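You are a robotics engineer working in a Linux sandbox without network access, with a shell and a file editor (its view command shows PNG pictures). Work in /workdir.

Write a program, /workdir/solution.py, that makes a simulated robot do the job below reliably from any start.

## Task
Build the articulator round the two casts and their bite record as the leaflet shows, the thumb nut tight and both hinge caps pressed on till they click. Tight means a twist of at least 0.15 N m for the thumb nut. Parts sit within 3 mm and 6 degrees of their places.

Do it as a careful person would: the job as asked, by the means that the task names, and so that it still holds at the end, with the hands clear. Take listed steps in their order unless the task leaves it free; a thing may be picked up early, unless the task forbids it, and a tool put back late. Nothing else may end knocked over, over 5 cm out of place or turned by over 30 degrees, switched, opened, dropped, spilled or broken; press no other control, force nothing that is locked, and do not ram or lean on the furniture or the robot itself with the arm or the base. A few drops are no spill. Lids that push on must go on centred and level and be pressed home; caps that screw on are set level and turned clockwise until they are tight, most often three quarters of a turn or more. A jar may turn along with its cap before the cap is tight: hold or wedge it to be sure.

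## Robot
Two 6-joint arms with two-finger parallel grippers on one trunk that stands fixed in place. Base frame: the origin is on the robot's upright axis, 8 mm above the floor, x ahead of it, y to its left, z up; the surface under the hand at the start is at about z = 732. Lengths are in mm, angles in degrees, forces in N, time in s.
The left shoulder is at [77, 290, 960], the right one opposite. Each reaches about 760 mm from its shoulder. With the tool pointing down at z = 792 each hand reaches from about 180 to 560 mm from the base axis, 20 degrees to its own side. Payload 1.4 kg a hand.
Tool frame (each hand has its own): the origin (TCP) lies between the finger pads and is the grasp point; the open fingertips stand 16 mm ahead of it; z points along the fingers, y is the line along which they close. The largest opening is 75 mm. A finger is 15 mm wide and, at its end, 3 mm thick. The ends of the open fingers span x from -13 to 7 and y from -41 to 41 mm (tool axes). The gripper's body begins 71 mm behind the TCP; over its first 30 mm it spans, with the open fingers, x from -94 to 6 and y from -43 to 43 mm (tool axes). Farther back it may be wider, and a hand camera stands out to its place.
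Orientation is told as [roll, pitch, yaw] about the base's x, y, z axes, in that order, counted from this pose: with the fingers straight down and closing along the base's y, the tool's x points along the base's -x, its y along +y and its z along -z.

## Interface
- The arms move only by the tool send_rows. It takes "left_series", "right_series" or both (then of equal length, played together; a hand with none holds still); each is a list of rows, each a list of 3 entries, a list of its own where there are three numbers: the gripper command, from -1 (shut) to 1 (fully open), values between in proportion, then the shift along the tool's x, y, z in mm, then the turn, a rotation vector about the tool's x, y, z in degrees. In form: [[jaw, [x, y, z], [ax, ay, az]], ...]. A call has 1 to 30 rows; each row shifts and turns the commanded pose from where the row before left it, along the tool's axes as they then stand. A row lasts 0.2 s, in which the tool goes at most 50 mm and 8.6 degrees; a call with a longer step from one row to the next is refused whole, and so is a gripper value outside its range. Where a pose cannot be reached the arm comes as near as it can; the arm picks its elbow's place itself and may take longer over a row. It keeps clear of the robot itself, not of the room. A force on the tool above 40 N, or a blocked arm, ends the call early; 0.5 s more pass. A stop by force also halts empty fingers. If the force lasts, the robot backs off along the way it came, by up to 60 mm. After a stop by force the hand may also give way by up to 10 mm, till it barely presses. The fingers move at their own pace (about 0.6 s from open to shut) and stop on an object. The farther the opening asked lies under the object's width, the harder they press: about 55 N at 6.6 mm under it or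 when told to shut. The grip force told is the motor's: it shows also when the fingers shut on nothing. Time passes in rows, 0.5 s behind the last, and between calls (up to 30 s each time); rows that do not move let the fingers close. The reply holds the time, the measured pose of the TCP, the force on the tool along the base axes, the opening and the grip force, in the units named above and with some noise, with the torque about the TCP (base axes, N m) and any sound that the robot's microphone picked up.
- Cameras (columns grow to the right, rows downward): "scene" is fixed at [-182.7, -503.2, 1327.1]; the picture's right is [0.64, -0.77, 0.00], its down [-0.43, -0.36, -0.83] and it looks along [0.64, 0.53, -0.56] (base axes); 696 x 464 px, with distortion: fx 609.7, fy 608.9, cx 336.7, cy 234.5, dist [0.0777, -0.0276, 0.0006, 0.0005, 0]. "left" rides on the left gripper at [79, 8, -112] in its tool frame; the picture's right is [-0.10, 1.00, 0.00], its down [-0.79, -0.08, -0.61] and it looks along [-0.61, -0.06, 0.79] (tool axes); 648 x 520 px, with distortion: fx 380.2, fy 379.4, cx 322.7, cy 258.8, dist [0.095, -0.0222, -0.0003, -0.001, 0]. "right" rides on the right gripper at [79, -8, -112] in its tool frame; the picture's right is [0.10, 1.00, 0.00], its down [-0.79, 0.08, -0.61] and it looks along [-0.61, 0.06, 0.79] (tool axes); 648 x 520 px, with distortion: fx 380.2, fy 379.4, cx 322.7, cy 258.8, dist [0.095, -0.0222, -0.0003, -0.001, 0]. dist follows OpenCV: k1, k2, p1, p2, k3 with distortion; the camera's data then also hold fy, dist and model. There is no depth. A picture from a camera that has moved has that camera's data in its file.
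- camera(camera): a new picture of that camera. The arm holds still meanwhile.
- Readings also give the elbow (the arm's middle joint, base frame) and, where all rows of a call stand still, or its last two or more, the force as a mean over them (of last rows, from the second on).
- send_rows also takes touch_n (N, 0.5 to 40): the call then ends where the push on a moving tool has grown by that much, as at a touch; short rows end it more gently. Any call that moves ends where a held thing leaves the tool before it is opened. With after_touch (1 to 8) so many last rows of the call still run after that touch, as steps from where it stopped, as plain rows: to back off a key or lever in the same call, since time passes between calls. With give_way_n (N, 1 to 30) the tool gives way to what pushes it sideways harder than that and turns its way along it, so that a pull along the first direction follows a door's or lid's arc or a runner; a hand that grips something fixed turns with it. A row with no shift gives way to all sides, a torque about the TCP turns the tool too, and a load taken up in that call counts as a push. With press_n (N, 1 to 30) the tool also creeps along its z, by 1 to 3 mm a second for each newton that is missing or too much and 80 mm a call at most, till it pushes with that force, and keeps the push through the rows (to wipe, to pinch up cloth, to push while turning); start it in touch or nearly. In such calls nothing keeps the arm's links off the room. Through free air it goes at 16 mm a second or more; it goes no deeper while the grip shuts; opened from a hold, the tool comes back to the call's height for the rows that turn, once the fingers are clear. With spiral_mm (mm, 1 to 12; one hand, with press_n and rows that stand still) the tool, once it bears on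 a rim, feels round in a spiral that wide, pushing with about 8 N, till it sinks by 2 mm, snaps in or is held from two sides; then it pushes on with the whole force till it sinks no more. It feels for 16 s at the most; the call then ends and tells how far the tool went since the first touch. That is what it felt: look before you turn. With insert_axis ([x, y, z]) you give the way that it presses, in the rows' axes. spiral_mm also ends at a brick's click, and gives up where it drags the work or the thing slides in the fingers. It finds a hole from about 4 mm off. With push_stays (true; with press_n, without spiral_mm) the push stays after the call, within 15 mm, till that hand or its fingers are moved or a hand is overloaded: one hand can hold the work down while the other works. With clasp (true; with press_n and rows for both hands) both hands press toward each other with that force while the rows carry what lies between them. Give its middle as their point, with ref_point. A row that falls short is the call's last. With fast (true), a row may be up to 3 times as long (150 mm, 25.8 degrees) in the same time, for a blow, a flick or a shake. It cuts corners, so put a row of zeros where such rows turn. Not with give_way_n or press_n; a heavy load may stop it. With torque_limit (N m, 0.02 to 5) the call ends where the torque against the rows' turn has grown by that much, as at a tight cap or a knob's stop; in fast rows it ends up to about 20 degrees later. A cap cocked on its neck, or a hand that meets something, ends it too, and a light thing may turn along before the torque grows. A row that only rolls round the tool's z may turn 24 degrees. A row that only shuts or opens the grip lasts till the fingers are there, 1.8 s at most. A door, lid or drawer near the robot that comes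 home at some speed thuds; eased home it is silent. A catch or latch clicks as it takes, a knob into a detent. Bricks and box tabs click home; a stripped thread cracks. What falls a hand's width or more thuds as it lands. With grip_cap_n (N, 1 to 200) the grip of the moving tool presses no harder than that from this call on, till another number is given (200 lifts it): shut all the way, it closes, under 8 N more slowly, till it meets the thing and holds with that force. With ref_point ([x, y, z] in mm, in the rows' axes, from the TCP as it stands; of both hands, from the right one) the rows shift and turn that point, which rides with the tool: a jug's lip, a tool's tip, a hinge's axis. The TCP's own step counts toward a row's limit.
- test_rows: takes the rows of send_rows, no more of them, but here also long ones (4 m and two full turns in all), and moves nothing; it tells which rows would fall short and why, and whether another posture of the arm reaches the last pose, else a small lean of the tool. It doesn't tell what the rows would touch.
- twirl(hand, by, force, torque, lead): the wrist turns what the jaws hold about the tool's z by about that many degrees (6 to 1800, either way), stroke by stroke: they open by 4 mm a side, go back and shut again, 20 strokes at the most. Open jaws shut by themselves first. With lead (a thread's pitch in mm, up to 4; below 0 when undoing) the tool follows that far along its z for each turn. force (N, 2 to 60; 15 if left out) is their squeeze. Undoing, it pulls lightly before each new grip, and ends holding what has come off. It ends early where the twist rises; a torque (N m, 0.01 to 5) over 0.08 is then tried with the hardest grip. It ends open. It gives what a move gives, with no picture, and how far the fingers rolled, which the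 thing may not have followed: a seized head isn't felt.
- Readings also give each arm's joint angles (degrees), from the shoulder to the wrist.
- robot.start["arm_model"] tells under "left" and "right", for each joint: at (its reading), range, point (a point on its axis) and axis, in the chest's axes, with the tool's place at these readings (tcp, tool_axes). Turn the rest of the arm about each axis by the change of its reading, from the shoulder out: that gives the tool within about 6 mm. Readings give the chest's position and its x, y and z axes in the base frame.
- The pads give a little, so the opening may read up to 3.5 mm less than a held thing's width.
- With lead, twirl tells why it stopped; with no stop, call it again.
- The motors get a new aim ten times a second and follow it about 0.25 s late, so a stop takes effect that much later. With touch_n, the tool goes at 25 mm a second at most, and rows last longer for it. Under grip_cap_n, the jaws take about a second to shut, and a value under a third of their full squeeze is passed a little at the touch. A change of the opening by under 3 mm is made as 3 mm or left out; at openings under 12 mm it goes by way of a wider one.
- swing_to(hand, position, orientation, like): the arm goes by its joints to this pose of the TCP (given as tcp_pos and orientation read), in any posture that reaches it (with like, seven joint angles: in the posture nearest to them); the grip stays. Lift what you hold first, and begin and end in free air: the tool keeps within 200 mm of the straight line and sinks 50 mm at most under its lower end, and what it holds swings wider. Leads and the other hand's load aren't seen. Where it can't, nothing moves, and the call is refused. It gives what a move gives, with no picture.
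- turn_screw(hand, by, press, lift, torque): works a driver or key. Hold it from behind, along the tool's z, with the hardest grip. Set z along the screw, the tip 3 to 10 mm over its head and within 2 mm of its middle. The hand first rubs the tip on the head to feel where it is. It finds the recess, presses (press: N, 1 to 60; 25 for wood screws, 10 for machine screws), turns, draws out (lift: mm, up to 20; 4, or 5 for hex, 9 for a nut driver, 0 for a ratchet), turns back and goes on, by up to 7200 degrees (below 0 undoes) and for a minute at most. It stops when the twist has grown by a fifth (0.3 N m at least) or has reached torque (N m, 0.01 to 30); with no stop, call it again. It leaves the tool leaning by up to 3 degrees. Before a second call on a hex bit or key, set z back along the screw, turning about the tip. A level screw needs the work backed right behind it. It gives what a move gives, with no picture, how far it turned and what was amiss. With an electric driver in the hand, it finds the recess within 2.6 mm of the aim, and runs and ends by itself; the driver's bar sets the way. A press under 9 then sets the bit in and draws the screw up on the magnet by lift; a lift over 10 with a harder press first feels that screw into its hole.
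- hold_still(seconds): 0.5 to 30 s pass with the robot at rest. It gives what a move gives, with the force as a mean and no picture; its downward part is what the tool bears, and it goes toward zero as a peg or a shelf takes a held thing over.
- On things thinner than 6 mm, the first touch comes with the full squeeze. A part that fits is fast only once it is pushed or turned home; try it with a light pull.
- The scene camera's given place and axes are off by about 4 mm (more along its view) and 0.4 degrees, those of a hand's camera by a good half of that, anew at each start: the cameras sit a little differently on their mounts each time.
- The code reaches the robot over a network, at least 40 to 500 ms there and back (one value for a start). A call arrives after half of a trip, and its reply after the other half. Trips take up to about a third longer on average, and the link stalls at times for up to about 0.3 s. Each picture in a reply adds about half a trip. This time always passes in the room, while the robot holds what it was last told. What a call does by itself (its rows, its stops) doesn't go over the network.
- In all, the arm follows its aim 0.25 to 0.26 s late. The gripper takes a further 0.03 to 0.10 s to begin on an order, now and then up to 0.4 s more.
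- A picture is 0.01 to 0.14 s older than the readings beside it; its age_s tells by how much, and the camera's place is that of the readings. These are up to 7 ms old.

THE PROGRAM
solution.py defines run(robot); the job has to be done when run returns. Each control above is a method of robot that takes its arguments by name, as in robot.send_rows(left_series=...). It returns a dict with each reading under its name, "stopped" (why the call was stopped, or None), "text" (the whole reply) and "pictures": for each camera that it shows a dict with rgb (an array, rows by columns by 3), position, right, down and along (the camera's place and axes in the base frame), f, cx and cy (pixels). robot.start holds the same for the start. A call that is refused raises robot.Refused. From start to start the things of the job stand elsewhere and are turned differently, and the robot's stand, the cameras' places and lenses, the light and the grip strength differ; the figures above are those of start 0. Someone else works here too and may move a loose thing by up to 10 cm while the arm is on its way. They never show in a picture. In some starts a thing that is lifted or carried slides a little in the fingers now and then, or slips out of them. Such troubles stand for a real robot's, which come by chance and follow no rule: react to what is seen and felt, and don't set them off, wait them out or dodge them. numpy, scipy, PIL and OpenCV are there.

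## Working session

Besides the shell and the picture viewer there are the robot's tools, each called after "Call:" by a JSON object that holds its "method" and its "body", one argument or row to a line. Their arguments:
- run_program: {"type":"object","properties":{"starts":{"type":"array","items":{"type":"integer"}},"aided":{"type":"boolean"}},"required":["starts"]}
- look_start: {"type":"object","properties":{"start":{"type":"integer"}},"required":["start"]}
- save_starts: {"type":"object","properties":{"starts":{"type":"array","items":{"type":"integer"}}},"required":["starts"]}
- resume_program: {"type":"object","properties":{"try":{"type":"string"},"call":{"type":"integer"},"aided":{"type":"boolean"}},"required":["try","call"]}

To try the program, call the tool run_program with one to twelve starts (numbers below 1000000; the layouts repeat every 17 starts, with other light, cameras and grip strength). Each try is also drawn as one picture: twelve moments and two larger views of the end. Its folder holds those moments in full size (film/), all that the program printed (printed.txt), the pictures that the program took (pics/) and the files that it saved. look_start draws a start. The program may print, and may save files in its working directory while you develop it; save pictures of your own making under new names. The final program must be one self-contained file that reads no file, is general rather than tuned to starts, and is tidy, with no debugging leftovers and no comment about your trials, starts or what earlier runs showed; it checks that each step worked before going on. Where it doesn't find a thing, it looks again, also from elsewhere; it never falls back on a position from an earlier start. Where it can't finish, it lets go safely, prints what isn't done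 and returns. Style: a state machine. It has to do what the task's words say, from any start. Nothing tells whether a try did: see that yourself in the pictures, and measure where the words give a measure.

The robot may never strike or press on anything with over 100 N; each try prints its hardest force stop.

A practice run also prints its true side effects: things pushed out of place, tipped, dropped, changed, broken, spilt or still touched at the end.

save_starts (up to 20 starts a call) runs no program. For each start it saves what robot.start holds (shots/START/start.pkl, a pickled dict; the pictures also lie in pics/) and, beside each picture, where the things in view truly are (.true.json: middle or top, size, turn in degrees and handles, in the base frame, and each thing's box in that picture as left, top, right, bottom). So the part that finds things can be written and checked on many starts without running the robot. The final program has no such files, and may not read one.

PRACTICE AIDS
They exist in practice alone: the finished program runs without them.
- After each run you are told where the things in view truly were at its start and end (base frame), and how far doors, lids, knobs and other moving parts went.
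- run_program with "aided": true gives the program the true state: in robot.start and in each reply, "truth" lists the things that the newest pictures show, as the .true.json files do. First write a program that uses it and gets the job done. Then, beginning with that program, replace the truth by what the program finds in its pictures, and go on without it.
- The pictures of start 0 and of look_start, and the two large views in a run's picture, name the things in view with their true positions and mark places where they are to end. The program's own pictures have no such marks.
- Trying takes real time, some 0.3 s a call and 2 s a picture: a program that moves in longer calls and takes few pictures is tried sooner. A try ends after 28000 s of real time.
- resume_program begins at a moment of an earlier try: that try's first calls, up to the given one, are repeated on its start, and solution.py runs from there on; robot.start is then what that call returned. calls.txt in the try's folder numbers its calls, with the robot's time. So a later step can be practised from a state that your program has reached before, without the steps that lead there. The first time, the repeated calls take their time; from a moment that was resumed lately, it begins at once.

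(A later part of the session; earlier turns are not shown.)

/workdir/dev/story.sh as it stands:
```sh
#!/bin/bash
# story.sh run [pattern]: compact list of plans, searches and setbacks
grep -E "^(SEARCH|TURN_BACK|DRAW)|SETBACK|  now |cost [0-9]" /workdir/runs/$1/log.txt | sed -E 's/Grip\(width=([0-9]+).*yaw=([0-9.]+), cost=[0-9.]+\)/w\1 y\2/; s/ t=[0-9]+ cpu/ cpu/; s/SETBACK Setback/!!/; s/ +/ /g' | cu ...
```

Call:
{"method": "run_program", "body": {
  "starts": [5010,5011,5012,5013,5014,5015,5016,5019],
  "aided": true
}}

```text
start 5010: the program ran to its end; ended at 1790 s after 865 calls; force stops 0; side effects: none; picture: runs/058_start5010/film.png
truly, at the start (base frame, mm): incisal table middle [402.0, 303.0, 744.0], turned -173.0 degrees; mounting plate middle [459.0, 401.0, 743.0], turned 118.0 degrees; yellow lower cast middle [504.0, 500.0, 753.0], turned -90.0 degrees; bite record middle [351.0, 474.0, 738.0], turned -178.0 degrees; green upper cast middle [466.0, 275.0, 763.0], turned -2.0 degrees; fork post middle [575.0, -133.0, 800.0], turned -95.0 degrees; fork post middle [566.0, -232.0, 800.0], turned -95.0 degrees; articulator arm middle [422.0, -56.0, 739.0], turned -99.0 degrees; incisal pin middle [571.0, -184.0, 795.0], turned -95.0 degrees; hinge cap middle [359.0, -295.0, 740.0], turned -71.0 degrees; hinge cap middle [291.0, 32.0, 740.0], turned 130.0 degrees; thumb nut middle [294.0, -93.0, 740.0], turned 138.0 degrees; disinfectant spray bottle middle [527.0, -507.0, 1015.0], turned -93.0 degrees; disinfectant spray bottle trigger middle [528.0, -476.0, 1083.0], turned to -0.0 degrees (shut 0.0, open 20.0); articulator frame middle [443.0, 149.0, 747.0], turned -93.0 degrees; articulator leaflet middle [664.0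, 204.0, 866.0], turned -97.0 degrees
truly, at the end (base frame, mm): incisal table middle [381.0, 152.0, 754.0], turned -172.0 degrees; mounting plate middle [452.0, 149.0, 753.0], turned 86.0 degrees; yellow lower cast middle [452.0, 148.0, 776.0], turned -95.0 degrees; bite record middle [448.0, 148.0, 797.0], turned -95.0 degrees; green upper cast middle [451.0, 147.0, 829.0], turned -94.0 degrees; fork post middle [512.0, 200.0, 798.0], turned -93.0 degrees; fork post middle [506.0, 90.0, 798.0], turned -93.0 degrees; articulator arm middle [442.0, 149.0, 841.0], turned -94.0 degrees; incisal pin middle [381.0, 152.0, 815.0], turned -52.0 degrees; hinge cap middle [506.0, 90.0, 856.0], turned -27.0 degrees; hinge cap middle [512.0, 200.0, 856.0], turned -179.0 degrees; thumb nut middle [452.0, 147.0, 854.0], turned 143.0 degrees; disinfectant spray bottle trigger middle [528.0, -476.0, 1083.0], turned to -0.0 degrees (shut 0.0, open 20.0); disinfectant spray bottle middle [527.0, -507.0, 1015.0], turned -93.0 degrees; model tongue middle [464.0, 644.0, 754.0], turned -93.0 degrees; articulator frame middle [443.0, 149.0, 747.0], turned -93.0 degrees
truly, parts that move: disinfectant spray bottle trigger turns from 0 (shut) to 20 (open) degrees: -0 at the start, -0 to -0 on the way, -0 at the end
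the thumb nut stands against a twist of 0.54 N m
approach, left cap: it is no longer there
the left cap has clicked
the right cap has clicked
lift, incisal pin: stopped: stopped in row 10 (right hand): the held thing left the tool; the commanded pose is now the measured one
calls 865 pics 176 clock 1790 cpu 157

start 5011: the program ran to its end; ended at 1770 s after 809 calls; force stops 0; side effects: none; picture: runs/058_start5011/film.png
truly, at the start (base frame, mm): incisal table middle [339.0, 265.0, 744.0], turned -87.0 degrees; mounting plate middle [442.0, 340.0, 743.0], turned -111.0 degrees; yellow lower cast middle [337.0, 421.0, 753.0], turned -55.0 degrees; bite record middle [569.0, 382.0, 738.0], turned 108.0 degrees; green upper cast middle [561.0, 232.0, 763.0], turned -88.0 degrees; fork post middle [561.0, -168.0, 800.0], turned -81.0 degrees; fork post middle [576.0, -267.0, 800.0], turned -81.0 degrees; articulator arm middle [406.0, -96.0, 739.0], turned -75.0 degrees; incisal pin middle [570.0, -220.0, 795.0], turned -81.0 degrees; hinge cap middle [570.0, -93.0, 740.0], turned 155.0 degrees; hinge cap middle [570.0, 40.0, 740.0], turned 159.0 degrees; thumb nut middle [452.0, 213.0, 740.0], turned 98.0 degrees; articulator frame middle [455.0, 97.0, 747.0], turned -90.0 degrees; disinfectant spray bottle middle [578.0, -553.0, 1015.0], turned -90.0 degrees; disinfectant spray bottle trigger middle [578.0, -522.0, 1083.0], turned to -0.0 degrees (shut 0.0, open 20.0); articulator leaflet middle [703.0, 87.0, 865.0], turned -90.0 degrees
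truly, at the end (base frame, mm): incisal table middle [393.0, 97.0, 754.0], turned -80.0 degrees; mounting plate middle [464.0, 97.0, 753.0], turned -91.0 degrees; yellow lower cast middle [464.0, 97.0, 776.0], turned -92.0 degrees; bite record middle [460.0, 97.0, 797.0], turned -92.0 degrees; green upper cast middle [463.0, 97.0, 829.0], turned -91.0 degrees; fork post middle [521.0, 152.0, 798.0], turned -90.0 degrees; fork post middle [521.0, 42.0, 798.0], turned -90.0 degrees; articulator arm middle [454.0, 98.0, 841.0], turned -90.0 degrees; incisal pin middle [393.0, 98.0, 815.0], turned -34.0 degrees; hinge cap middle [521.0, 152.0, 855.0], turned 165.0 degrees; hinge cap middle [521.0, 42.0, 855.0], turned 150.0 degrees; thumb nut middle [463.0, 97.0, 854.0], turned 92.0 degrees; disinfectant spray bottle trigger middle [578.0, -522.0, 1083.0], turned to -0.0 degrees (shut 0.0, open 20.0); disinfectant spray bottle middle [578.0, -553.0, 1015.0], turned -90.0 degrees; model tongue middle [445.0, 592.0, 754.0], turned -90.0 degrees; post stand middle [567.0, -218.0, 748.0], turned -81.0 degrees
truly, parts that move: disinfectant spray bottle trigger turns from 0 (shut) to 20 (open) degrees: -0 at the start, -0 to -0 on the way, -0 at the end
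the thumb nut stands against a twist of 0.52 N m
the left cap has clicked
the right cap has clicked
calls 809 pics 165 clock 1770 cpu 146

start 5012: the program ran to its end; ended at 1502 s after 828 calls; force stops 0; side effects: none; picture: runs/058_start5012/film.png
truly, at the start (base frame, mm): incisal table middle [567.0, 344.0, 757.0], turned 81.0 degrees; mounting plate middle [508.0, 254.0, 756.0], turned -168.0 degrees; yellow lower cast middle [414.0, 311.0, 766.0], turned -122.0 degrees; bite record middle [388.0, 195.0, 752.0], turned -23.0 degrees; green upper cast middle [487.0, 171.0, 777.0], turned 6.0 degrees; fork post middle [511.0, -242.0, 813.0], turned -92.0 degrees; fork post middle [508.0, -342.0, 813.0], turned -92.0 degrees; articulator arm middle [397.0, -130.0, 753.0], turned -90.0 degrees; incisal pin middle [510.0, -294.0, 809.0], turned -92.0 degrees; hinge cap middle [371.0, -310.0, 754.0], turned 39.0 degrees; hinge cap middle [591.0, -266.0, 754.0], turned -42.0 degrees; thumb nut middle [514.0, -165.0, 753.0], turned -153.0 degrees; articulator frame middle [409.0, 42.0, 760.0], turned -91.0 degrees; disinfectant spray bottle middle [519.0, -611.0, 1029.0], turned -91.0 degrees; disinfectant spray bottle trigger middle [519.0, -580.0, 1097.0], turned to -0.0 degrees (shut 0.0, open 20.0); post stand middle [510.0, -292.0, 761.0], turned -92.0 degrees
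truly, at the end (base frame, mm): incisal table middle [346.0, 42.0, 767.0], turned 31.0 degrees; mounting plate middle [418.0, 42.0, 766.0], turned -92.0 degrees; yellow lower cast middle [417.0, 42.0, 789.0], turned -93.0 degrees; bite record middle [414.0, 42.0, 810.0], turned -93.0 degrees; green upper cast middle [417.0, 41.0, 842.0], turned -92.0 degrees; fork post middle [476.0, 95.0, 811.0], turned -91.0 degrees; fork post middle [474.0, -14.0, 811.0], turned -91.0 degrees; articulator arm middle [408.0, 42.0, 854.0], turned -91.0 degrees; incisal pin middle [347.0, 42.0, 829.0], turned -15.0 degrees; hinge cap middle [474.0, -14.0, 869.0], turned 93.0 degrees; hinge cap middle [476.0, 95.0, 869.0], turned -91.0 degrees; thumb nut middle [418.0, 41.0, 867.0], turned -144.0 degrees; disinfectant spray bottle trigger middle [519.0, -580.0, 1097.0], turned to -0.0 degrees (shut 0.0, open 20.0); model tongue middle [409.0, 537.0, 768.0], turned -91.0 degrees; disinfectant spray bottle middle [519.0, -611.0, 1029.0], turned -91.0 degrees; post stand middle [509.0, -292.0, 761.0], turned -91.0 degrees
truly, parts that move: disinfectant spray bottle trigger turns from 0 (shut) to 20 (open) degrees: -0 at the start, -0 to -0 on the way, -0 at the end
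the thumb nut stands against a twist of 0.46 N m
the left cap has clicked
the right cap has clicked
calls 828 pics 165 clock 1502 cpu 156

start 5013: the program ran to its end; ended at 1534 s after 849 calls; force stops 0; side effects: none; picture: runs/058_start5013/film.png
truly, at the start (base frame, mm): incisal table middle [307.0, 358.0, 755.0], turned 162.0 degrees; mounting plate middle [321.0, 190.0, 754.0], turned 25.0 degrees; yellow lower cast middle [388.0, 330.0, 763.0], turned -93.0 degrees; bite record middle [347.0, 444.0, 749.0], turned 26.0 degrees; green upper cast middle [551.0, 383.0, 774.0], turned 150.0 degrees; fork post middle [589.0, -146.0, 811.0], turned -104.0 degrees; fork post middle [564.0, -243.0, 811.0], turned -104.0 degrees; articulator arm middle [401.0, -73.0, 750.0], turned -94.0 degrees; incisal pin middle [577.0, -197.0, 806.0], turned -104.0 degrees; hinge cap middle [304.0, -211.0, 751.0], turned -109.0 degrees; hinge cap middle [429.0, -192.0, 751.0], turned 12.0 degrees; thumb nut middle [560.0, 267.0, 751.0], turned 14.0 degrees; disinfectant spray bottle middle [538.0, -524.0, 1026.0], turned -94.0 degrees; articulator frame middle [459.0, 132.0, 758.0], turned -94.0 degrees; disinfectant spray bottle trigger middle [540.0, -494.0, 1094.0], turned to -0.0 degrees (shut 0.0, open 20.0); post stand middle [577.0, -195.0, 759.0], turned -104.0 degrees
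truly, at the end (base frame, mm): incisal table middle [397.0, 136.0, 765.0], turned 120.0 degrees; mounting plate middle [468.0, 132.0, 764.0], turned 85.0 degrees; yellow lower cast middle [468.0, 131.0, 786.0], turned -95.0 degrees; bite record middle [465.0, 131.0, 808.0], turned -93.0 degrees; green upper cast middle [468.0, 131.0, 839.0], turned -95.0 degrees; fork post middle [529.0, 183.0, 809.0], turned -93.0 degrees; fork post middle [522.0, 73.0, 809.0], turned -93.0 degrees; articulator arm middle [459.0, 132.0, 852.0], turned -94.0 degrees; incisal pin middle [398.0, 136.0, 826.0], turned -63.0 degrees; hinge cap middle [522.0, 73.0, 866.0], turned -68.0 degrees; hinge cap middle [529.0, 183.0, 866.0], turned 57.0 degrees; thumb nut middle [468.0, 131.0, 865.0], turned 0.0 degrees; disinfectant spray bottle trigger middle [540.0, -494.0, 1094.0], turned to -0.0 degrees (shut 0.0, open 20.0); disinfectant spray bottle middle [538.0, -524.0, 1026.0], turned -94.0 degrees; model tongue middle [483.0, 627.0, 765.0], turned -94.0 degrees; post stand middle [574.0, -195.0, 759.0], turned -104.0 degrees
truly, parts that move: disinfectant spray bottle trigger turns from 0 (shut) to 20 (open) degrees: -0 at the start, -0 to -0 on the way, -0 at the end
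the thumb nut stands against a twist of 0.52 N m
the left cap has clicked
the right cap has clicked
calls 849 pics 172 clock 1534 cpu 145

start 5014: the program ran to its end; ended at 2217 s after 980 calls; force stops 0; side effects: none; picture: runs/058_start5014/film.png
truly, at the start (base frame, mm): incisal table middle [678.0, -54.0, 749.0], turned 15.0 degrees; mounting plate middle [590.0, -162.0, 748.0], turned -48.0 degrees; yellow lower cast middle [504.0, -100.0, 758.0], turned 129.0 degrees; bite record middle [563.0, -16.0, 744.0], turned 45.0 degrees; green upper cast middle [646.0, -224.0, 769.0], turned -129.0 degrees; fork post middle [393.0, -525.0, 805.0], turned -126.0 degrees; fork post middle [334.0, -606.0, 805.0], turned -126.0 degrees; articulator arm middle [298.0, -416.0, 745.0], turned -121.0 degrees; incisal pin middle [363.0, -567.0, 801.0], turned -126.0 degrees; hinge cap middle [431.0, -633.0, 746.0], turned 174.0 degrees; hinge cap middle [202.0, -519.0, 746.0], turned 32.0 degrees; thumb nut middle [191.0, -672.0, 745.0], turned -29.0 degrees; disinfectant spray bottle trigger middle [138.0, -855.0, 1089.0], turned to -0.0 degrees (shut 0.0, open 20.0); disinfectant spray bottle middle [118.0, -879.0, 1021.0], turned -131.0 degrees; post stand middle [364.0, -566.0, 753.0], turned -126.0 degrees; articulator frame middle [450.0, -307.0, 752.0], turned -131.0 degrees
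truly, at the end (base frame, mm): incisal table middle [403.0, -266.0, 759.0], turned 39.0 degrees; mounting plate middle [457.0, -313.0, 758.0], turned -132.0 degrees; yellow lower cast middle [457.0, -312.0, 781.0], turned -133.0 degrees; bite record middle [455.0, -311.0, 802.0], turned -131.0 degrees; green upper cast middle [457.0, -313.0, 834.0], turned -132.0 degrees; fork post middle [536.0, -308.0, 803.0], turned -131.0 degrees; fork post middle [464.0, -391.0, 803.0], turned -131.0 degrees; articulator arm middle [449.0, -306.0, 846.0], turned -131.0 degrees; incisal pin middle [402.0, -266.0, 821.0], turned -87.0 degrees; hinge cap middle [536.0, -308.0, 861.0], turned -176.0 degrees; hinge cap middle [464.0, -392.0, 861.0], turned 114.0 degrees; thumb nut middle [457.0, -313.0, 859.0], turned -122.0 degrees; articulator frame middle [450.0, -307.0, 752.0], turned -131.0 degrees; post stand middle [363.0, -565.0, 753.0], turned -126.0 degrees; articulator leaflet middle [640.0, -470.0, 871.0], turned -131.0 degrees
truly, parts that move: disinfectant spray bottle trigger turns from 0 (shut) to 20 (open) degrees: -0 at the start, -0 to -0 on the way, -0 at the end
draw, incisal table: it did not follow the fingers
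approach, incisal table: it is no longer there
draw, incisal table: it did not follow the fingers
the thumb nut stands against a twist of 0.62 N m
the left cap has clicked
the right cap has clicked
calls 980 pics 201 clock 2217 cpu 197

start 5015: the program ran to its end; ended at 1601 s after 872 calls; force stops 0; side effects: none; picture: runs/058_start5015/film.png
truly, at the start (base frame, mm): incisal table middle [336.0, 327.0, 744.0], turned -77.0 degrees; mounting plate middle [498.0, 230.0, 743.0], turned -176.0 degrees; yellow lower cast middle [255.0, 137.0, 753.0], turned 17.0 degrees; bite record middle [508.0, 323.0, 739.0], turned 77.0 degrees; green upper cast middle [317.0, 241.0, 763.0], turned -35.0 degrees; fork post middle [555.0, -164.0, 800.0], turned -102.0 degrees; fork post middle [534.0, -262.0, 800.0], turned -102.0 degrees; articulator arm middle [400.0, -92.0, 739.0], turned -83.0 degrees; incisal pin middle [545.0, -215.0, 795.0], turned -102.0 degrees; hinge cap middle [350.0, -237.0, 741.0], turned 122.0 degrees; hinge cap middle [283.0, -275.0, 741.0], turned 169.0 degrees; thumb nut middle [278.0, -18.0, 740.0], turned 134.0 degrees; articulator frame middle [402.0, 94.0, 747.0], turned -90.0 degrees; articulator leaflet middle [653.0, 95.0, 866.0], turned -90.0 degrees; post stand middle [545.0, -213.0, 748.0], turned -102.0 degrees
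truly, at the end (base frame, mm): incisal table middle [340.0, 94.0, 754.0], turned -120.0 degrees; mounting plate middle [412.0, 95.0, 753.0], turned -90.0 degrees; yellow lower cast middle [411.0, 95.0, 776.0], turned -91.0 degrees; bite record middle [409.0, 94.0, 797.0], turned -92.0 degrees; green upper cast middle [411.0, 94.0, 829.0], turned -92.0 degrees; fork post middle [468.0, 150.0, 798.0], turned -90.0 degrees; fork post middle [468.0, 39.0, 798.0], turned -90.0 degrees; articulator arm middle [400.0, 95.0, 841.0], turned -90.0 degrees; incisal pin middle [339.0, 94.0, 815.0], turned -32.0 degrees; hinge cap middle [468.0, 150.0, 856.0], turned 156.0 degrees; hinge cap middle [468.0, 39.0, 856.0], turned -160.0 degrees; thumb nut middle [411.0, 94.0, 854.0], turned 123.0 degrees; disinfectant spray bottle trigger middle [526.0, -525.0, 1083.0], turned to -0.0 degrees (shut 0.0, open 20.0); disinfectant spray bottle middle [527.0, -555.0, 1016.0], turned -90.0 degrees; model tongue middle [392.0, 590.0, 754.0], turned -90.0 degrees; model molar middle [314.0, 681.0, 763.0], turned -90.0 degrees
truly, parts that move: disinfectant spray bottle trigger turns from 0 (shut) to 20 (open) degrees: -0 at the start, -0 to -0 on the way, -0 at the end
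the thumb nut stands against a twist of 0.57 N m
the left cap has clicked
the right cap has clicked
calls 872 pics 174 clock 1601 cpu 176

start 5016: the program ran to its end; ended at 1611 s after 835 calls; force stops 0; side effects: none; picture: runs/058_start5016/film.png
truly, at the start (base frame, mm): incisal table middle [300.0, -17.0, 755.0], turned -88.0 degrees; mounting plate middle [465.0, 201.0, 754.0], turned -85.0 degrees; yellow lower cast middle [465.0, 368.0, 764.0], turned -159.0 degrees; bite record middle [553.0, 265.0, 750.0], turned -99.0 degrees; green upper cast middle [390.0, 241.0, 774.0], turned 94.0 degrees; fork post middle [568.0, -138.0, 811.0], turned -101.0 degrees; fork post middle [548.0, -236.0, 811.0], turned -101.0 degrees; articulator arm middle [428.0, -171.0, 750.0], turned 179.0 degrees; incisal pin middle [558.0, -189.0, 806.0], turned -101.0 degrees; hinge cap middle [302.0, -140.0, 752.0], turned -120.0 degrees; hinge cap middle [473.0, -391.0, 752.0], turned 164.0 degrees; thumb nut middle [369.0, -351.0, 751.0], turned 25.0 degrees; articulator frame middle [462.0, 57.0, 758.0], turned -90.0 degrees; post stand middle [558.0, -187.0, 759.0], turned -101.0 degrees; articulator leaflet middle [711.0, 57.0, 877.0], turned -90.0 degrees
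truly, at the end (base frame, mm): incisal table middle [400.0, 56.0, 765.0], turned -78.0 degrees; mounting plate middle [471.0, 57.0, 764.0], turned -91.0 degrees; yellow lower cast middle [471.0, 57.0, 787.0], turned -92.0 degrees; bite record middle [468.0, 57.0, 808.0], turned -91.0 degrees; green upper cast middle [471.0, 57.0, 840.0], turned -89.0 degrees; fork post middle [528.0, 112.0, 809.0], turned -90.0 degrees; fork post middle [528.0, 2.0, 809.0], turned -90.0 degrees; articulator arm middle [461.0, 58.0, 852.0], turned -90.0 degrees; incisal pin middle [400.0, 57.0, 826.0], turned -37.0 degrees; hinge cap middle [528.0, 112.0, 867.0], turned -77.0 degrees; hinge cap middle [528.0, 2.0, 867.0], turned -115.0 degrees; thumb nut middle [471.0, 57.0, 865.0], turned 53.0 degrees; disinfectant spray bottle middle [585.0, -593.0, 1026.0], turned -90.0 degrees; post stand middle [556.0, -187.0, 759.0], turned -102.0 degrees; tooth stand middle [453.0, 672.0, 759.0], turned -90.0 degrees
truly, parts that move: disinfectant spray bottle trigger turns from 0 (shut) to 20 (open) degrees: -0 at the start, -0 to -0 on the way, -0 at the end
the thumb nut stands against a twist of 0.53 N m
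the left cap has clicked
the right cap has clicked
calls 835 pics 166 clock 1611 cpu 141

start 5019: the program ran to its end; ended at 1682 s after 848 calls; force stops 0; side effects: none; picture: runs/058_start5019/film.png
truly, at the start (base frame, mm): incisal table middle [659.0, 384.0, 742.0], turned 149.0 degrees; mounting plate middle [490.0, 428.0, 741.0], turned 76.0 degrees; yellow lower cast middle [530.0, 248.0, 751.0], turned 56.0 degrees; bite record middle [337.0, 382.0, 737.0], turned -79.0 degrees; green upper cast middle [356.0, 252.0, 762.0], turned -41.0 degrees; fork post middle [546.0, -159.0, 798.0], turned -80.0 degrees; fork post middle [564.0, -258.0, 798.0], turned -80.0 degrees; articulator arm middle [382.0, -86.0, 737.0], turned -65.0 degrees; incisal pin middle [556.0, -210.0, 794.0], turned -80.0 degrees; hinge cap middle [696.0, -281.0, 739.0], turned -157.0 degrees; hinge cap middle [421.0, -312.0, 739.0], turned 104.0 degrees; thumb nut middle [538.0, -66.0, 738.0], turned -169.0 degrees; disinfectant spray bottle middle [563.0, -548.0, 1014.0], turned -91.0 degrees; disinfectant spray bottle trigger middle [563.0, -517.0, 1082.0], turned to -0.0 degrees (shut 0.0, open 20.0); articulator frame middle [450.0, 104.0, 745.0], turned -91.0 degrees; articulator leaflet middle [698.0, 107.0, 864.0], turned -91.0 degrees
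truly, at the end (base frame, mm): incisal table middle [388.0, 104.0, 752.0], turned 142.0 degrees; mounting plate middle [460.0, 104.0, 751.0], turned 88.0 degrees; yellow lower cast middle [459.0, 104.0, 774.0], turned -93.0 degrees; bite record middle [456.0, 103.0, 795.0], turned -93.0 degrees; green upper cast middle [459.0, 103.0, 827.0], turned -92.0 degrees; fork post middle [517.0, 158.0, 796.0], turned -91.0 degrees; fork post middle [516.0, 48.0, 796.0], turned -91.0 degrees; articulator arm middle [450.0, 104.0, 839.0], turned -91.0 degrees; incisal pin middle [388.0, 104.0, 814.0], turned -31.0 degrees; hinge cap middle [516.0, 48.0, 854.0], turned -149.0 degrees; hinge cap middle [517.0, 158.0, 854.0], turned -170.0 degrees; thumb nut middle [459.0, 103.0, 852.0], turned -152.0 degrees; disinfectant spray bottle trigger middle [563.0, -517.0, 1082.0], turned to -0.0 degrees (shut 0.0, open 20.0); disinfectant spray bottle middle [563.0, -548.0, 1014.0], turned -91.0 degrees; model tongue middle [450.0, 599.0, 753.0], turned -91.0 degrees; post stand middle [553.0, -209.0, 746.0], turned -80.0 degrees
truly, parts that move: disinfectant spray bottle trigger turns from 0 (shut) to 20 (open) degrees: -0 at the start, -0 to -0 on the way, -0 at the end
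approach, arm: it is no longer there
the thumb nut stands against a twist of 0.47 N m
the left cap has clicked
the right cap has clicked
calls 848 pics 162 clock 1682 cpu 142
```

```bash
cd /workdir && python3 dev/near.py 058 | cut -c1-300; bash dev/story.sh 058_start5014; awk '/^MAKE_ROOM|^DRAW/{p=1} /^LIFT/{p=0} p' runs/058_start5014/log.txt | cut -c1-190 | head -110
```

```text
058_start5010 
058_start5011 
058_start5012 LIFT left cap #611 frame [  8.7 -11.9   0.   -0.   -0.4  -1.1] | INSERT left cap #617 frame [-4.4  4.2 -1.   0.2  0.4  0.5] | INSERT left cap #617 7 looks
058_start5013 APPROACH right cap #721 #724 err [ 0.1  2.5 -6.3  2.6 -0.1 -0.2] q3 26
058_start5014 RECOVER incisal table #69 #70 err [ 0.   2.2 -4.   2.4 -0.1 -0. ] q3 24
058_start5015 APPROACH left cap #681 #684 err [-0.   2.  -3.7  1.8 -0.  -0.5] q3 29 | BRING right cap #754 #755 err [-0.2  1.6 -4.1  1.4  0.1 -0.4] q3 28
058_start5016 
058_start5019 
 touch right cost 4.2 lean 48 [ 6.95 -39.39 0. ]|DRAW incisal table #42 cpu=25| !!('it did not follow the fingers')| incisal table right w30 y0.0 tilt 44 cost 7.4 | !!('it is no longer there')|SEARCH incisal table #70 cpu=29| now True [681.41 -62.9 749.98] tilt 50| touch right cost 4.1 lean 48 [-40. 0. 0.]|DRAW incisal table #90 cpu=46| !!('it did not follow the fingers')|SEARCH incisal table #107 cpu=47| now True [682.79 -75.19 750. ] tilt 50| incisal table right w30 y0.0 tilt 90 cost 10.7 stopover| incisal table right w30 y0.0 tilt 36 cost 0.9 | mounting plate right w54 y0.0 tilt 24 cost 1.0 | lower cast right w57 y90 tilt 0 cost 2.0 | lower cast right w57 y90 tilt 0 cost 1.7 | bite record right w48 y270 tilt 36 cost 8.5 stopover| bite record right w59 y0.0 tilt 24 cost 2.1 | upper cast right w58 y0.0 tilt 44 cost 3.7 | left post right w18 y0.0 tilt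 12 cost 0.4 | right post right w18 y0.0 tilt 24 cost 1.1 | arm right w26 y0.0 tilt 0 cost 0.1 | thumb nut right w24 y0.0 tilt -24 cost 2.6 | left cap right w27 y0.0 tilt 0 cost 2.9 | touch right cost 0.2 lean 22 [0. 0. 0.]| right cap right w27 y0.0 tilt 0 cost 0.1 | touch right cost 0.0 lean 10 [0. 0. 0.]| incisal pin right w18 y0.0 tilt 12 cost 0.8 |
MAKE_ROOM incisal table #42 t=98 cpu=16
    touch right cost 4.2 lean 48 [  6.95 -39.39   0.  ]
DRAW incisal table #42 t=98 cpu=25
    follow #43 l 3 [ 336. -228.  892.] q [ 68.  57.  45.  42. 113.  27.] err [-0.03  0.79  0.41 -0.29  0.02 -0.07] load [-0.09  0.26 -0.48  0.35  0.1   0.04] fr [0.24 1.39 0.66 0.62 0.72 0.5
    follow #45 l 29 [ 317.  398. 1015.] q [-20. -12. 108.  60.  89.  -0.] err [-0.42  0.64 -0.49  0.41 -0.51 -0.29] load [ 0.14 -0.1  -0.21  0.13  0.38  0.2 ] fr [0.21 0.63 0.55 0.5  0.65 0.
    jaws #46 (42.0,) 42.20 0.0 F [ 1.7 -0.8  1.8]
    follow #47 r 24 [673. -42. 842.] q [18. 62. 57. 12. 87. 56.] err [ 0.14 -0.76  1.05 -0.68  0.08  0.1 ] load [ 0.04  0.16 -0.47  0.2   0.05  0.1 ] fr [0.23 1.44 0.98 0.99 0.69 0.58]
    follow #48 r 4 [672. -42. 788.] q [19. 67. 58.  6. 87. 56.] err [ 0.15 -0.06  0.19  0.12  0.2   0.09] load [ 0.04  0.2  -0.53  0.14  0.05  0.1 ] fr [0.23 1.45 0.94 1.   0.69 0.58]
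  look #49 p19 r 0.2s itab 85/92
      surprise incisal table [-2.07  0.03 -0.42  0.04  0.15  0.  ]
    jaws #50 (0, 30) 0.80 0.0 F [0.6 0.2 0.4]
    creep #51 [ -1.3   0.2 -11.4   0.2   0.1   0.1] -> [ 0.2  0.7 -0.1  0.2 -0.1  0.1] dq [-0.03  0.96  0.75 -1.6  -0.12  0.03] F [1.1 0.2 0.1]
    creep #52 [ 0.2  0.7 -0.1  0.2 -0.1  0.1] -> [-0.1  0.5 -0.4  0.1  0.   0.1] dq [-0.01 -0.02 -0.05 -0.1  -0.03 -0.04] F [-1.4 -0.8 -0.2]
    creep #53 [-0.1  0.5 -4.4  0.1  0.   0.1] -> [-0.4  0.1 -3.6  0.   0.1  0.1] dq [-0.03  0.17  0.03 -0.3  -0.09  0.02] F [-2.6 -1.5  1.2]
    creep #54 [-0.4  0.1 -6.1  0.   0.1  0.1] -> [-2.  -0.5 -3.  -0.2  0.6  0.1] dq [ 0.08  0.57 -0.03 -1.11  0.04  0.06] F [-2.9 -0.7  1.1]
    follow #56 r 11 [675. -76. 763.] q [14. 69. 61.  3. 83. 53.] err [ 0.05  0.75  0.14 -0.04 -0.83 -0.05] load [ 0.04  0.22 -0.52 -0.04 -0.07  0.1 ] fr [0.23 1.45 0.92 1.03 0.72 0.58]
    follow #58 r 4 [671. -76. 774.] q [15. 67. 61.  5. 83. 53.] err [ 0.03  0.94 -0.07  0.37 -0.1   0.  ] load [ 0.04 -0.3  -0.52 -0.24 -0.07  0.1 ] fr [0.23 1.61 0.92 0.98 0.72 0.58]
    jaws #59 (42.0,) 42.40 0.1 F [ 0.9  0.1 -1. ]
  look #60 p20 r 0.3s !itab 31/100
  SETBACK Setback('it did not follow the fingers')
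RECOVER incisal table #60 t=157 cpu=26
    follow #61 r 6 [663. -89. 800.] q [13. 61. 67.  5. 82. 52.] err [ 0.25  0.19 -0.55 -0.11  0.14  0.22] load [-0.1  -0.41 -0.22 -0.24 -0.12  0.02] fr [0.28 1.61 1.   0.98 0.73 0.6 ]
LOOK_AGAIN incisal table #61 t=161 cpu=26
    jaws #62 (75.0,) 75.00 0.1 F [ 1.9  0.3 -0.6]
    follow #63 r 4 [663. -89. 855.] q [13. 55. 66. 12. 82. 52.] err [-0.01 -0.69  0.51 -0.57 -0.03 -0.07] load [-0.1  -0.03 -0.5   0.08 -0.12  0.02] fr [0.28 1.49 1.09 1.06 0.73 0.6 ]
    follow #64 r 6 [591. -72. 873.] q [ 25.  56.  49.  46. 105.  25.] err [-0.04  0.37 -1.86  1.   -0.42  0.03] load [-0.08 -0.15  0.05 -0.47  0.11  0.01] fr [0.29 1.45 0.96 0.84 0.79 0.61]
  look #65 p21 r 0.7s itab 54/100, mpla 98/42, ucas 78/100
      surprise incisal table [ 2.6  14.36 -0.18 -0.07  0.05 -0.18]
CHOOSE incisal table #65 t=169 cpu=27
LOOK_AHEAD incisal table #65 t=169 cpu=27
PLAN incisal table #65 t=169 cpu=28
    incisal table right Grip(width=30, level=14.5, low=10, x=0.0, yaw=0.0, cost=0.0) tilt 44 cost 7.4 
APPROACH incisal table #65 t=169 cpu=28
    jaws #66 (46.0,) 46.00 0.0 F [-2.3 -1.4 -0.4]
    follow #67 r 9 [680. -70. 832.] q [ 17.  73.  31.  33.  74. -19.] err [-0.16  0.4  -1.38 -0.45  0.28  0.07] load [ 0.01 -0.38  0.6  -0.23 -0.05 -0.03] fr [0.26 1.49 0.87 0.86 0.82 0.62]
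    follow #68 r 3 [680. -70. 798.] q [ 17.  76.  33.  29.  74. -19.] err [-0.07 -0.61  0.2  -0.21  0.26  0.05] load [ 0.01 -0.04  0.6  -0.11 -0.05 -0.03] fr [0.26 1.6  0.86 0.83 0.82 0.62]
  look #69 p22 r 0.4s !itab 28/100
  SETBACK Setback('it is no longer there')
RECOVER incisal table #69 t=180 cpu=29
    follow #70 r 5 [679. -70. 825.] q [ 17.  77.  24.  37.  74. -19.] err [ 0.04  2.21 -3.95  2.4  -0.06 -0.  ] load [ 0.01 -0.04  1.15 -0.66 -0.05 -0.03] fr [0.26 1.6  0.72 0.69 0.82 0.62]
LOOK_AGAIN incisal table #70 t=184 cpu=29
CHOOSE incisal table #70 t=184 cpu=29
SEARCH incisal table #70 t=184 cpu=29
    jaws #71 (75.0,) 75.00 0.0 F [4.5 1.1 0.8]
    follow #73 r 10 [488. -52. 933.] q [ 33.  32.  76.  45. 108.  31.] err [ 0.07 -1.07  2.02 -1.18 -0.22 -0.13] load [-0.03 -0.04  0.95 -0.2   0.07  0.04] fr [0.25 1.28 0.65 0.81 0.84 0.64]
  look #74 p23 r 0.8s mpla 98/100, brec 98/73, ucas 72/100
    follow #75 r 13 [ 545. -202.  932.] q [  7.  34.  74.  46.  70. -36.] err [-0.01 -0.09  1.   -0.36  0.1   0.06] load [-0.02 -0.01  0.95  0.    0.02  0.  ] fr [0.25 1.3  0.65 0.76 0.85 0.
  look #76 p24 r 0.4s mpla 99/66, lcas 95/45, brec 99/100, ucas 91/62
    follow #77 r 14 [ 314. -384. 1018.] q [-20. -14. 109.  61.  90.   0.] err [ 0.2  -0.59  0.74  0.59  0.31  0.48] load [-0.13  0.31  0.55 -0.32 -0.15 -0.26] fr [0.28 0.69 0.55 0.67 0.82 0.
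    follow #78 l 19 [575.  96. 941.] q [ 20.  51.  42.  58.  73. -32.] err [-0.01 -0.29 -0.77  0.43  0.43  0.16] load [ 0.14  0.06  0.21 -0.11  0.14  0.12] fr [0.21 1.19 0.55 0.49 0.71 0.54]
  look #79 p25 l 0.8s ffra 73/77, llea 82/59, ssta 98/23, mpla 98/100, lcas 90/100, brec 96/67, ucas 63/87, lpos 82/25, lcap 95/54
      surprise frame [-1.   -2.03 -2.4  -0.03  0.24 -0.16]
    follow #80 l 12 [454. -46. 889.] q [ 48.  38.  80.  29. 118.  34.] err [ 0.46  0.63  0.44 -0.1  -0.01  0.17] load [-0.11 -0.28 -0.03 -0.05  0.15  0.02] fr [0.21 1.23 0.56 0.5  0.71 0.51]
  look #81 p26 l 0.7s mpla 98/100, lcas 94/59, brec 98/100, ucas 66/100
    follow #82 l 11 [619.  30. 855.] q [ 23.  62.  44.  34.  70. -26.] err [-0.22 -0.16 -0.59  0.45  0.21  0.03] load [ 0.01 -0.19  0.29 -0.3   0.03  0.01] fr [0.21 1.44 0.58 0.52 0.74 0.51]
  look #83 p27 l 0.7s ffra 72/40, llea 82/47, mpla 98/100, lcas 92/40, brec 98/27, ucas 67/89
      surprise frame [-2.52 -1.09 -1.07 -0.    0.15 -0.21]
    follow #84 l 10 [569. -50. 848.] q [ 40.  64.  43.  36. 113.  26.] err [-0.02 -0.17  0.52 -0.1  -0.22 -0.25] load [ 0.02 -0.1   0.01 -0.25  0.16  0.14] fr [0.21 1.47 0.57 0.51 0.77 0.56]
  look #85 p28 l 0.6s mpla 98/100, ucas 71/100
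    follow #86 l 25 [ 319.  397. 1017.] q [-20. -13. 108.  60.  90.   0.] err [ 0.44  0.16  0.14 -0.47  0.21  0.34] load [-0.22 -0.19 -0.07  0.01  0.04 -0.05] fr [0.31 0.79 0.58 0.57 0.79 0.
    follow #87 r 21 [589. -61. 864.] q [ 26.  59.  45.  48. 105.  25.] err [-0.22  0.11  0.67 -0.34 -0.09 -0.2 ] load [-0.01  0.25  0.18 -0.13 -0.1  -0.26] fr [0.32 1.29 0.7  0.74 0.83 0.58]
  look #88 p29 r 0.5s mpla 98/47, ucas 75/76
    follow #89 r 10 [ 614. -130.  858.] q [ 14.  60.  44.  48.  73. -30.] err [-0.16  0.57  0.86 -0.59 -0.   -0.16] load [ 0.08  0.07 -0.29  0.07 -0.1  -0.17] fr [0.3  1.36 0.56 0.69 0.83 0.
  look #90 p30 r 0.2s brec 98/100
    now True [681.41 -62.9  749.98] tilt 50
CHOOSE incisal table #90 t=247 cpu=41
LOOK_AHEAD incisal table #90 t=247 cpu=41
PLAN incisal table #90 t=247 cpu=42
MAKE_ROOM incisal table #90 t=247 cpu=42
    touch right cost 4.1 lean 48 [-40.   0.   0.]
DRAW incisal table #90 t=247 cpu=46
    jaws #91 (42.0,) 42.00 0.1 F [-0.5 -0.1 -0.3]
    follow #92 r 6 [684. -66. 830.] q [ 22.  67.  46.  19.  90. -31.] err [ 0.16  0.61 -0.79  0.91 -0.05 -0.12] load [-0.01 -0.27 -0.29 -0.43 -0.08 -0.13] fr [0.27 1.31 0.58 0.91 0.83 0.54]
    follow #93 r 3 [688. -64. 800.] q [ 22.  69.  49.  13.  90. -31.] err [ 0.09  0.07 -0.96  0.19 -0.02 -0.05] load [-0.01 -0.3   0.23 -0.54 -0.08 -0.13] fr [0.27 1.31 0.78 0.94 0.83 0.54]
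  look #94 p31 r 0.4s itab 73/100
      surprise incisal table [ 1.41 -0.44  0.67  0.02  0.04 -0.1 ]
    jaws #95 (0, 30) 0.20 0.0 F [ 1.9  0.9 -0.1]
    creep #96 [ -4.5  -2.8 -17.5  -0.5   0.9  -0.2] -> [-3.  -0.2 -8.6 -0.1  1.   0.3] dq [ 0.07  0.17  1.85 -1.98  0.61 -0.02] F [-2.6 -1.1  1.6]
    creep #97 [-3.  -0.2 -8.6 -0.1  1.   0.3] -> [-0.9 -1.3 -4.4 -0.3  0.4 -0.1] dq [ 0.    0.3  -0.01  0.29 -0.72  0.01] F [-2.1 -0.9  0.2]
    creep #98 [-0.9 -1.3 -4.4 -0.3  0.4 -0.1] -> [ 0.5 -0.3  1.   0.  -0.1 -0. ] dq [-0.07  0.48 -0.03 -0.01  0.29 -0.02] F [-1.2  0.8  0. ]
    creep #99 [ 0.5 -0.3 -3.   0.  -0.1 -0. ] -> [-2.  -1.2 -3.5 -0.3  0.6 -0. ] dq [ 0.04  0.17  0.04 -0.97  0.03  0.04] F [-1.2 -0.4  1.3]
    creep #100 [-2.  -1.2 -6.  -0.3  0.6 -0. ] -> [-0.9 -1.5 -1.7 -0.2  0.3 -0.1] dq [ 0.09  0.42 -0.08 -0.07 -0.02  0.01] F [-4.1 -1.6  1.5]
    follow #102 r 21 [631. -64. 752.] q [ 24.  63.  72.   1.  91. -29.] err [ 0.41  1.67  0.57  1.31 -0.51  0.34] load [-0.01  0.01  0.28 -0.4  -0.06 -0.13] fr [0.27 1.33 0.74 0.89 0.8  0.54
    follow #104 r 4 [629. -65. 763.] q [ 24.  61.  72.   3.  91. -29.] err [-0.02  0.9  -0.09 -0.21 -0.06 -0.01] load [-0.01 -0.49  0.28 -0.29 -0.06 -0.13] fr [0.27 1.49 0.74 0.91 0.8  0.54]
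    jaws #105 (42.0,) 42.20 0.2 F [-1.3 -1.2 -0.7]
  look #106 p32 r 0.4s !itab 11/100, mpla 98/28, brec 97/66
  SETBACK Setback('it did not follow the fingers')
RECOVER incisal table #106 t=294 cpu=47
    follow #107 r 6 [621. -58. 790.] q [ 25.  57.  72.   7.  92. -29.] err [-0.13  0.49 -0.32  0.24  0.15  0.12] load [ 0.04 -0.76  0.39 -0.42 -0.11 -0.17] fr [0.29 1.56 0.78 0.88 0.79 0.53]
LOOK_AGAIN incisal table #107 t=298 cpu=47
CHOOSE incisal table #107 t=298 cpu=47
SEARCH incisal table #107 t=298 cpu=47
    jaws #108 (75.0,) 75.00 0.0 F [ 3.4  0.3 -0.4]
    follow #109 r 4 [623. -58. 841.] q [ 25.  52.  69.  14.  92. -29.] err [-0.06 -0.02 -0.27 -0.12 -0.04 -0.  ] load [ 0.04 -0.75  0.54 -0.35 -0.11 -0.17] fr [0.29 1.55 0.77 0.9  0.79 0.53]
    follow #110 r 12 [434. -56. 939.] q [ 37.  21.  92.  41. 108.  33.] err [-0.22 -0.61  0.17 -0.41 -0.43 -0.32] load [ 0.16 -0.41  0.44 -0.13  0.12  0.  ] fr [0.32 1.15 0.73 0.86 0.84 0.58
  look #111 p33 r 0.6s mpla 98/100, lcas 96/50, brec 98/100, ucas 72/100
    follow #112 r 13 [ 493. -204.  936.] q [  7.  22.  91.  42.  69. -37.] err [ 0.06 -0.25  0.32 -0.01  0.19  0.21] load [ 0.12 -0.33  0.34 -0.13  0.02 -0.11] fr [0.33 1.18 0.69 0.86 0.86 0
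  look #113 p34 r 0.4s mpla 99/100, lcas 97/100, brec 99/100, ucas 72/86
    follow #114 r 13 [ 320. -384. 1020.] q [-19. -13. 108.  60.  90.   1.] err [ 0.6  -0.11  0.09 -0.09  0.47  0.52] load [-0.21 -0.27  0.34 -0.08 -0.24 -0.4 ] fr [0.41 0.78 0.69 0.86 0.81 0
    follow #115 l 17 [522. 103. 933.] q [ 21.  35.  71.  46.  72. -33.] err [-0.11 -0.25  0.94 -0.71 -0.05  0.15] load [-0.16 -0.05 -0.59  0.4   0.07 -0.13] fr [0.32 1.35 0.78 0.71 0.79 0.63
  look #116 p35 l 1.1s ffra 77/93, llea 78/50, ssta 97/74, mpla 98/100, lcas 97/100, brec 98/100, ucas 69/100, lpos 77/81, rpos 73/77, aarm 75/54, lcap 93/50, ipin 94/85
      surprise frame [-0.21 -0.38 -0.67 -0.01  0.02 -0.02]
    follow #117 l 13 [435. -36. 936.] q [ 47.  37.  67.  48. 110.  34.] err [-0.3  -0.08 -0.29  0.16 -0.15 -0.33] load [ 0.   -0.01 -0.59  0.4   0.15  0.05] fr [0.36 1.37 0.78 0.71 0.8  0.68
  look #118 p36 l 0.7s mpla 98/100, lcas 98/77, brec 98/100, ucas 69/100
    follow #119 l 12 [589.  65. 881.] q [ 21.  49.  63.  31.  68. -29.] err [-0.16  0.12 -0.45  0.68  0.25 -0.17] load [ 0.09 -0.08 -0.34  0.03  0.01  0.14] fr [0.35 1.47 0.73 0.85 0.83 0.66
  look #120 p37 l 0.8s ffra 76/66, llea 74/59, mpla 98/100, lcas 95/78, brec 96/50, ucas 65/93, lcap 94/43
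      surprise frame [-0.72 -0.9  -0.4   0.01  0.03 -0.1 ]
    follow #121 l 11 [516. -61. 884.] q [ 44.  50.  61.  32. 115.  30.] err [ 0.31  0.09 -0.57 -0.22 -0.07  0.08] load [-0.08 -0.11 -0.34  0.1   0.05  0.1 ] fr [0.31 1.47 0.73 0.84 0.84 0.65
  look #122 p38 l 0.6s mpla 97/100, brec 98/26, ucas 70/100
    follow #123 l 24 [ 318.  398. 1017.] q [-20. -12. 108.  60.  90.   0.] err [ 0.15  0.53 -0.08 -0.03  0.08  0.22] load [-0.16 -0.11 -0.3   0.11  0.01 -0.02] fr [0.33 0.81 0.69 0.77 0.85 0
```

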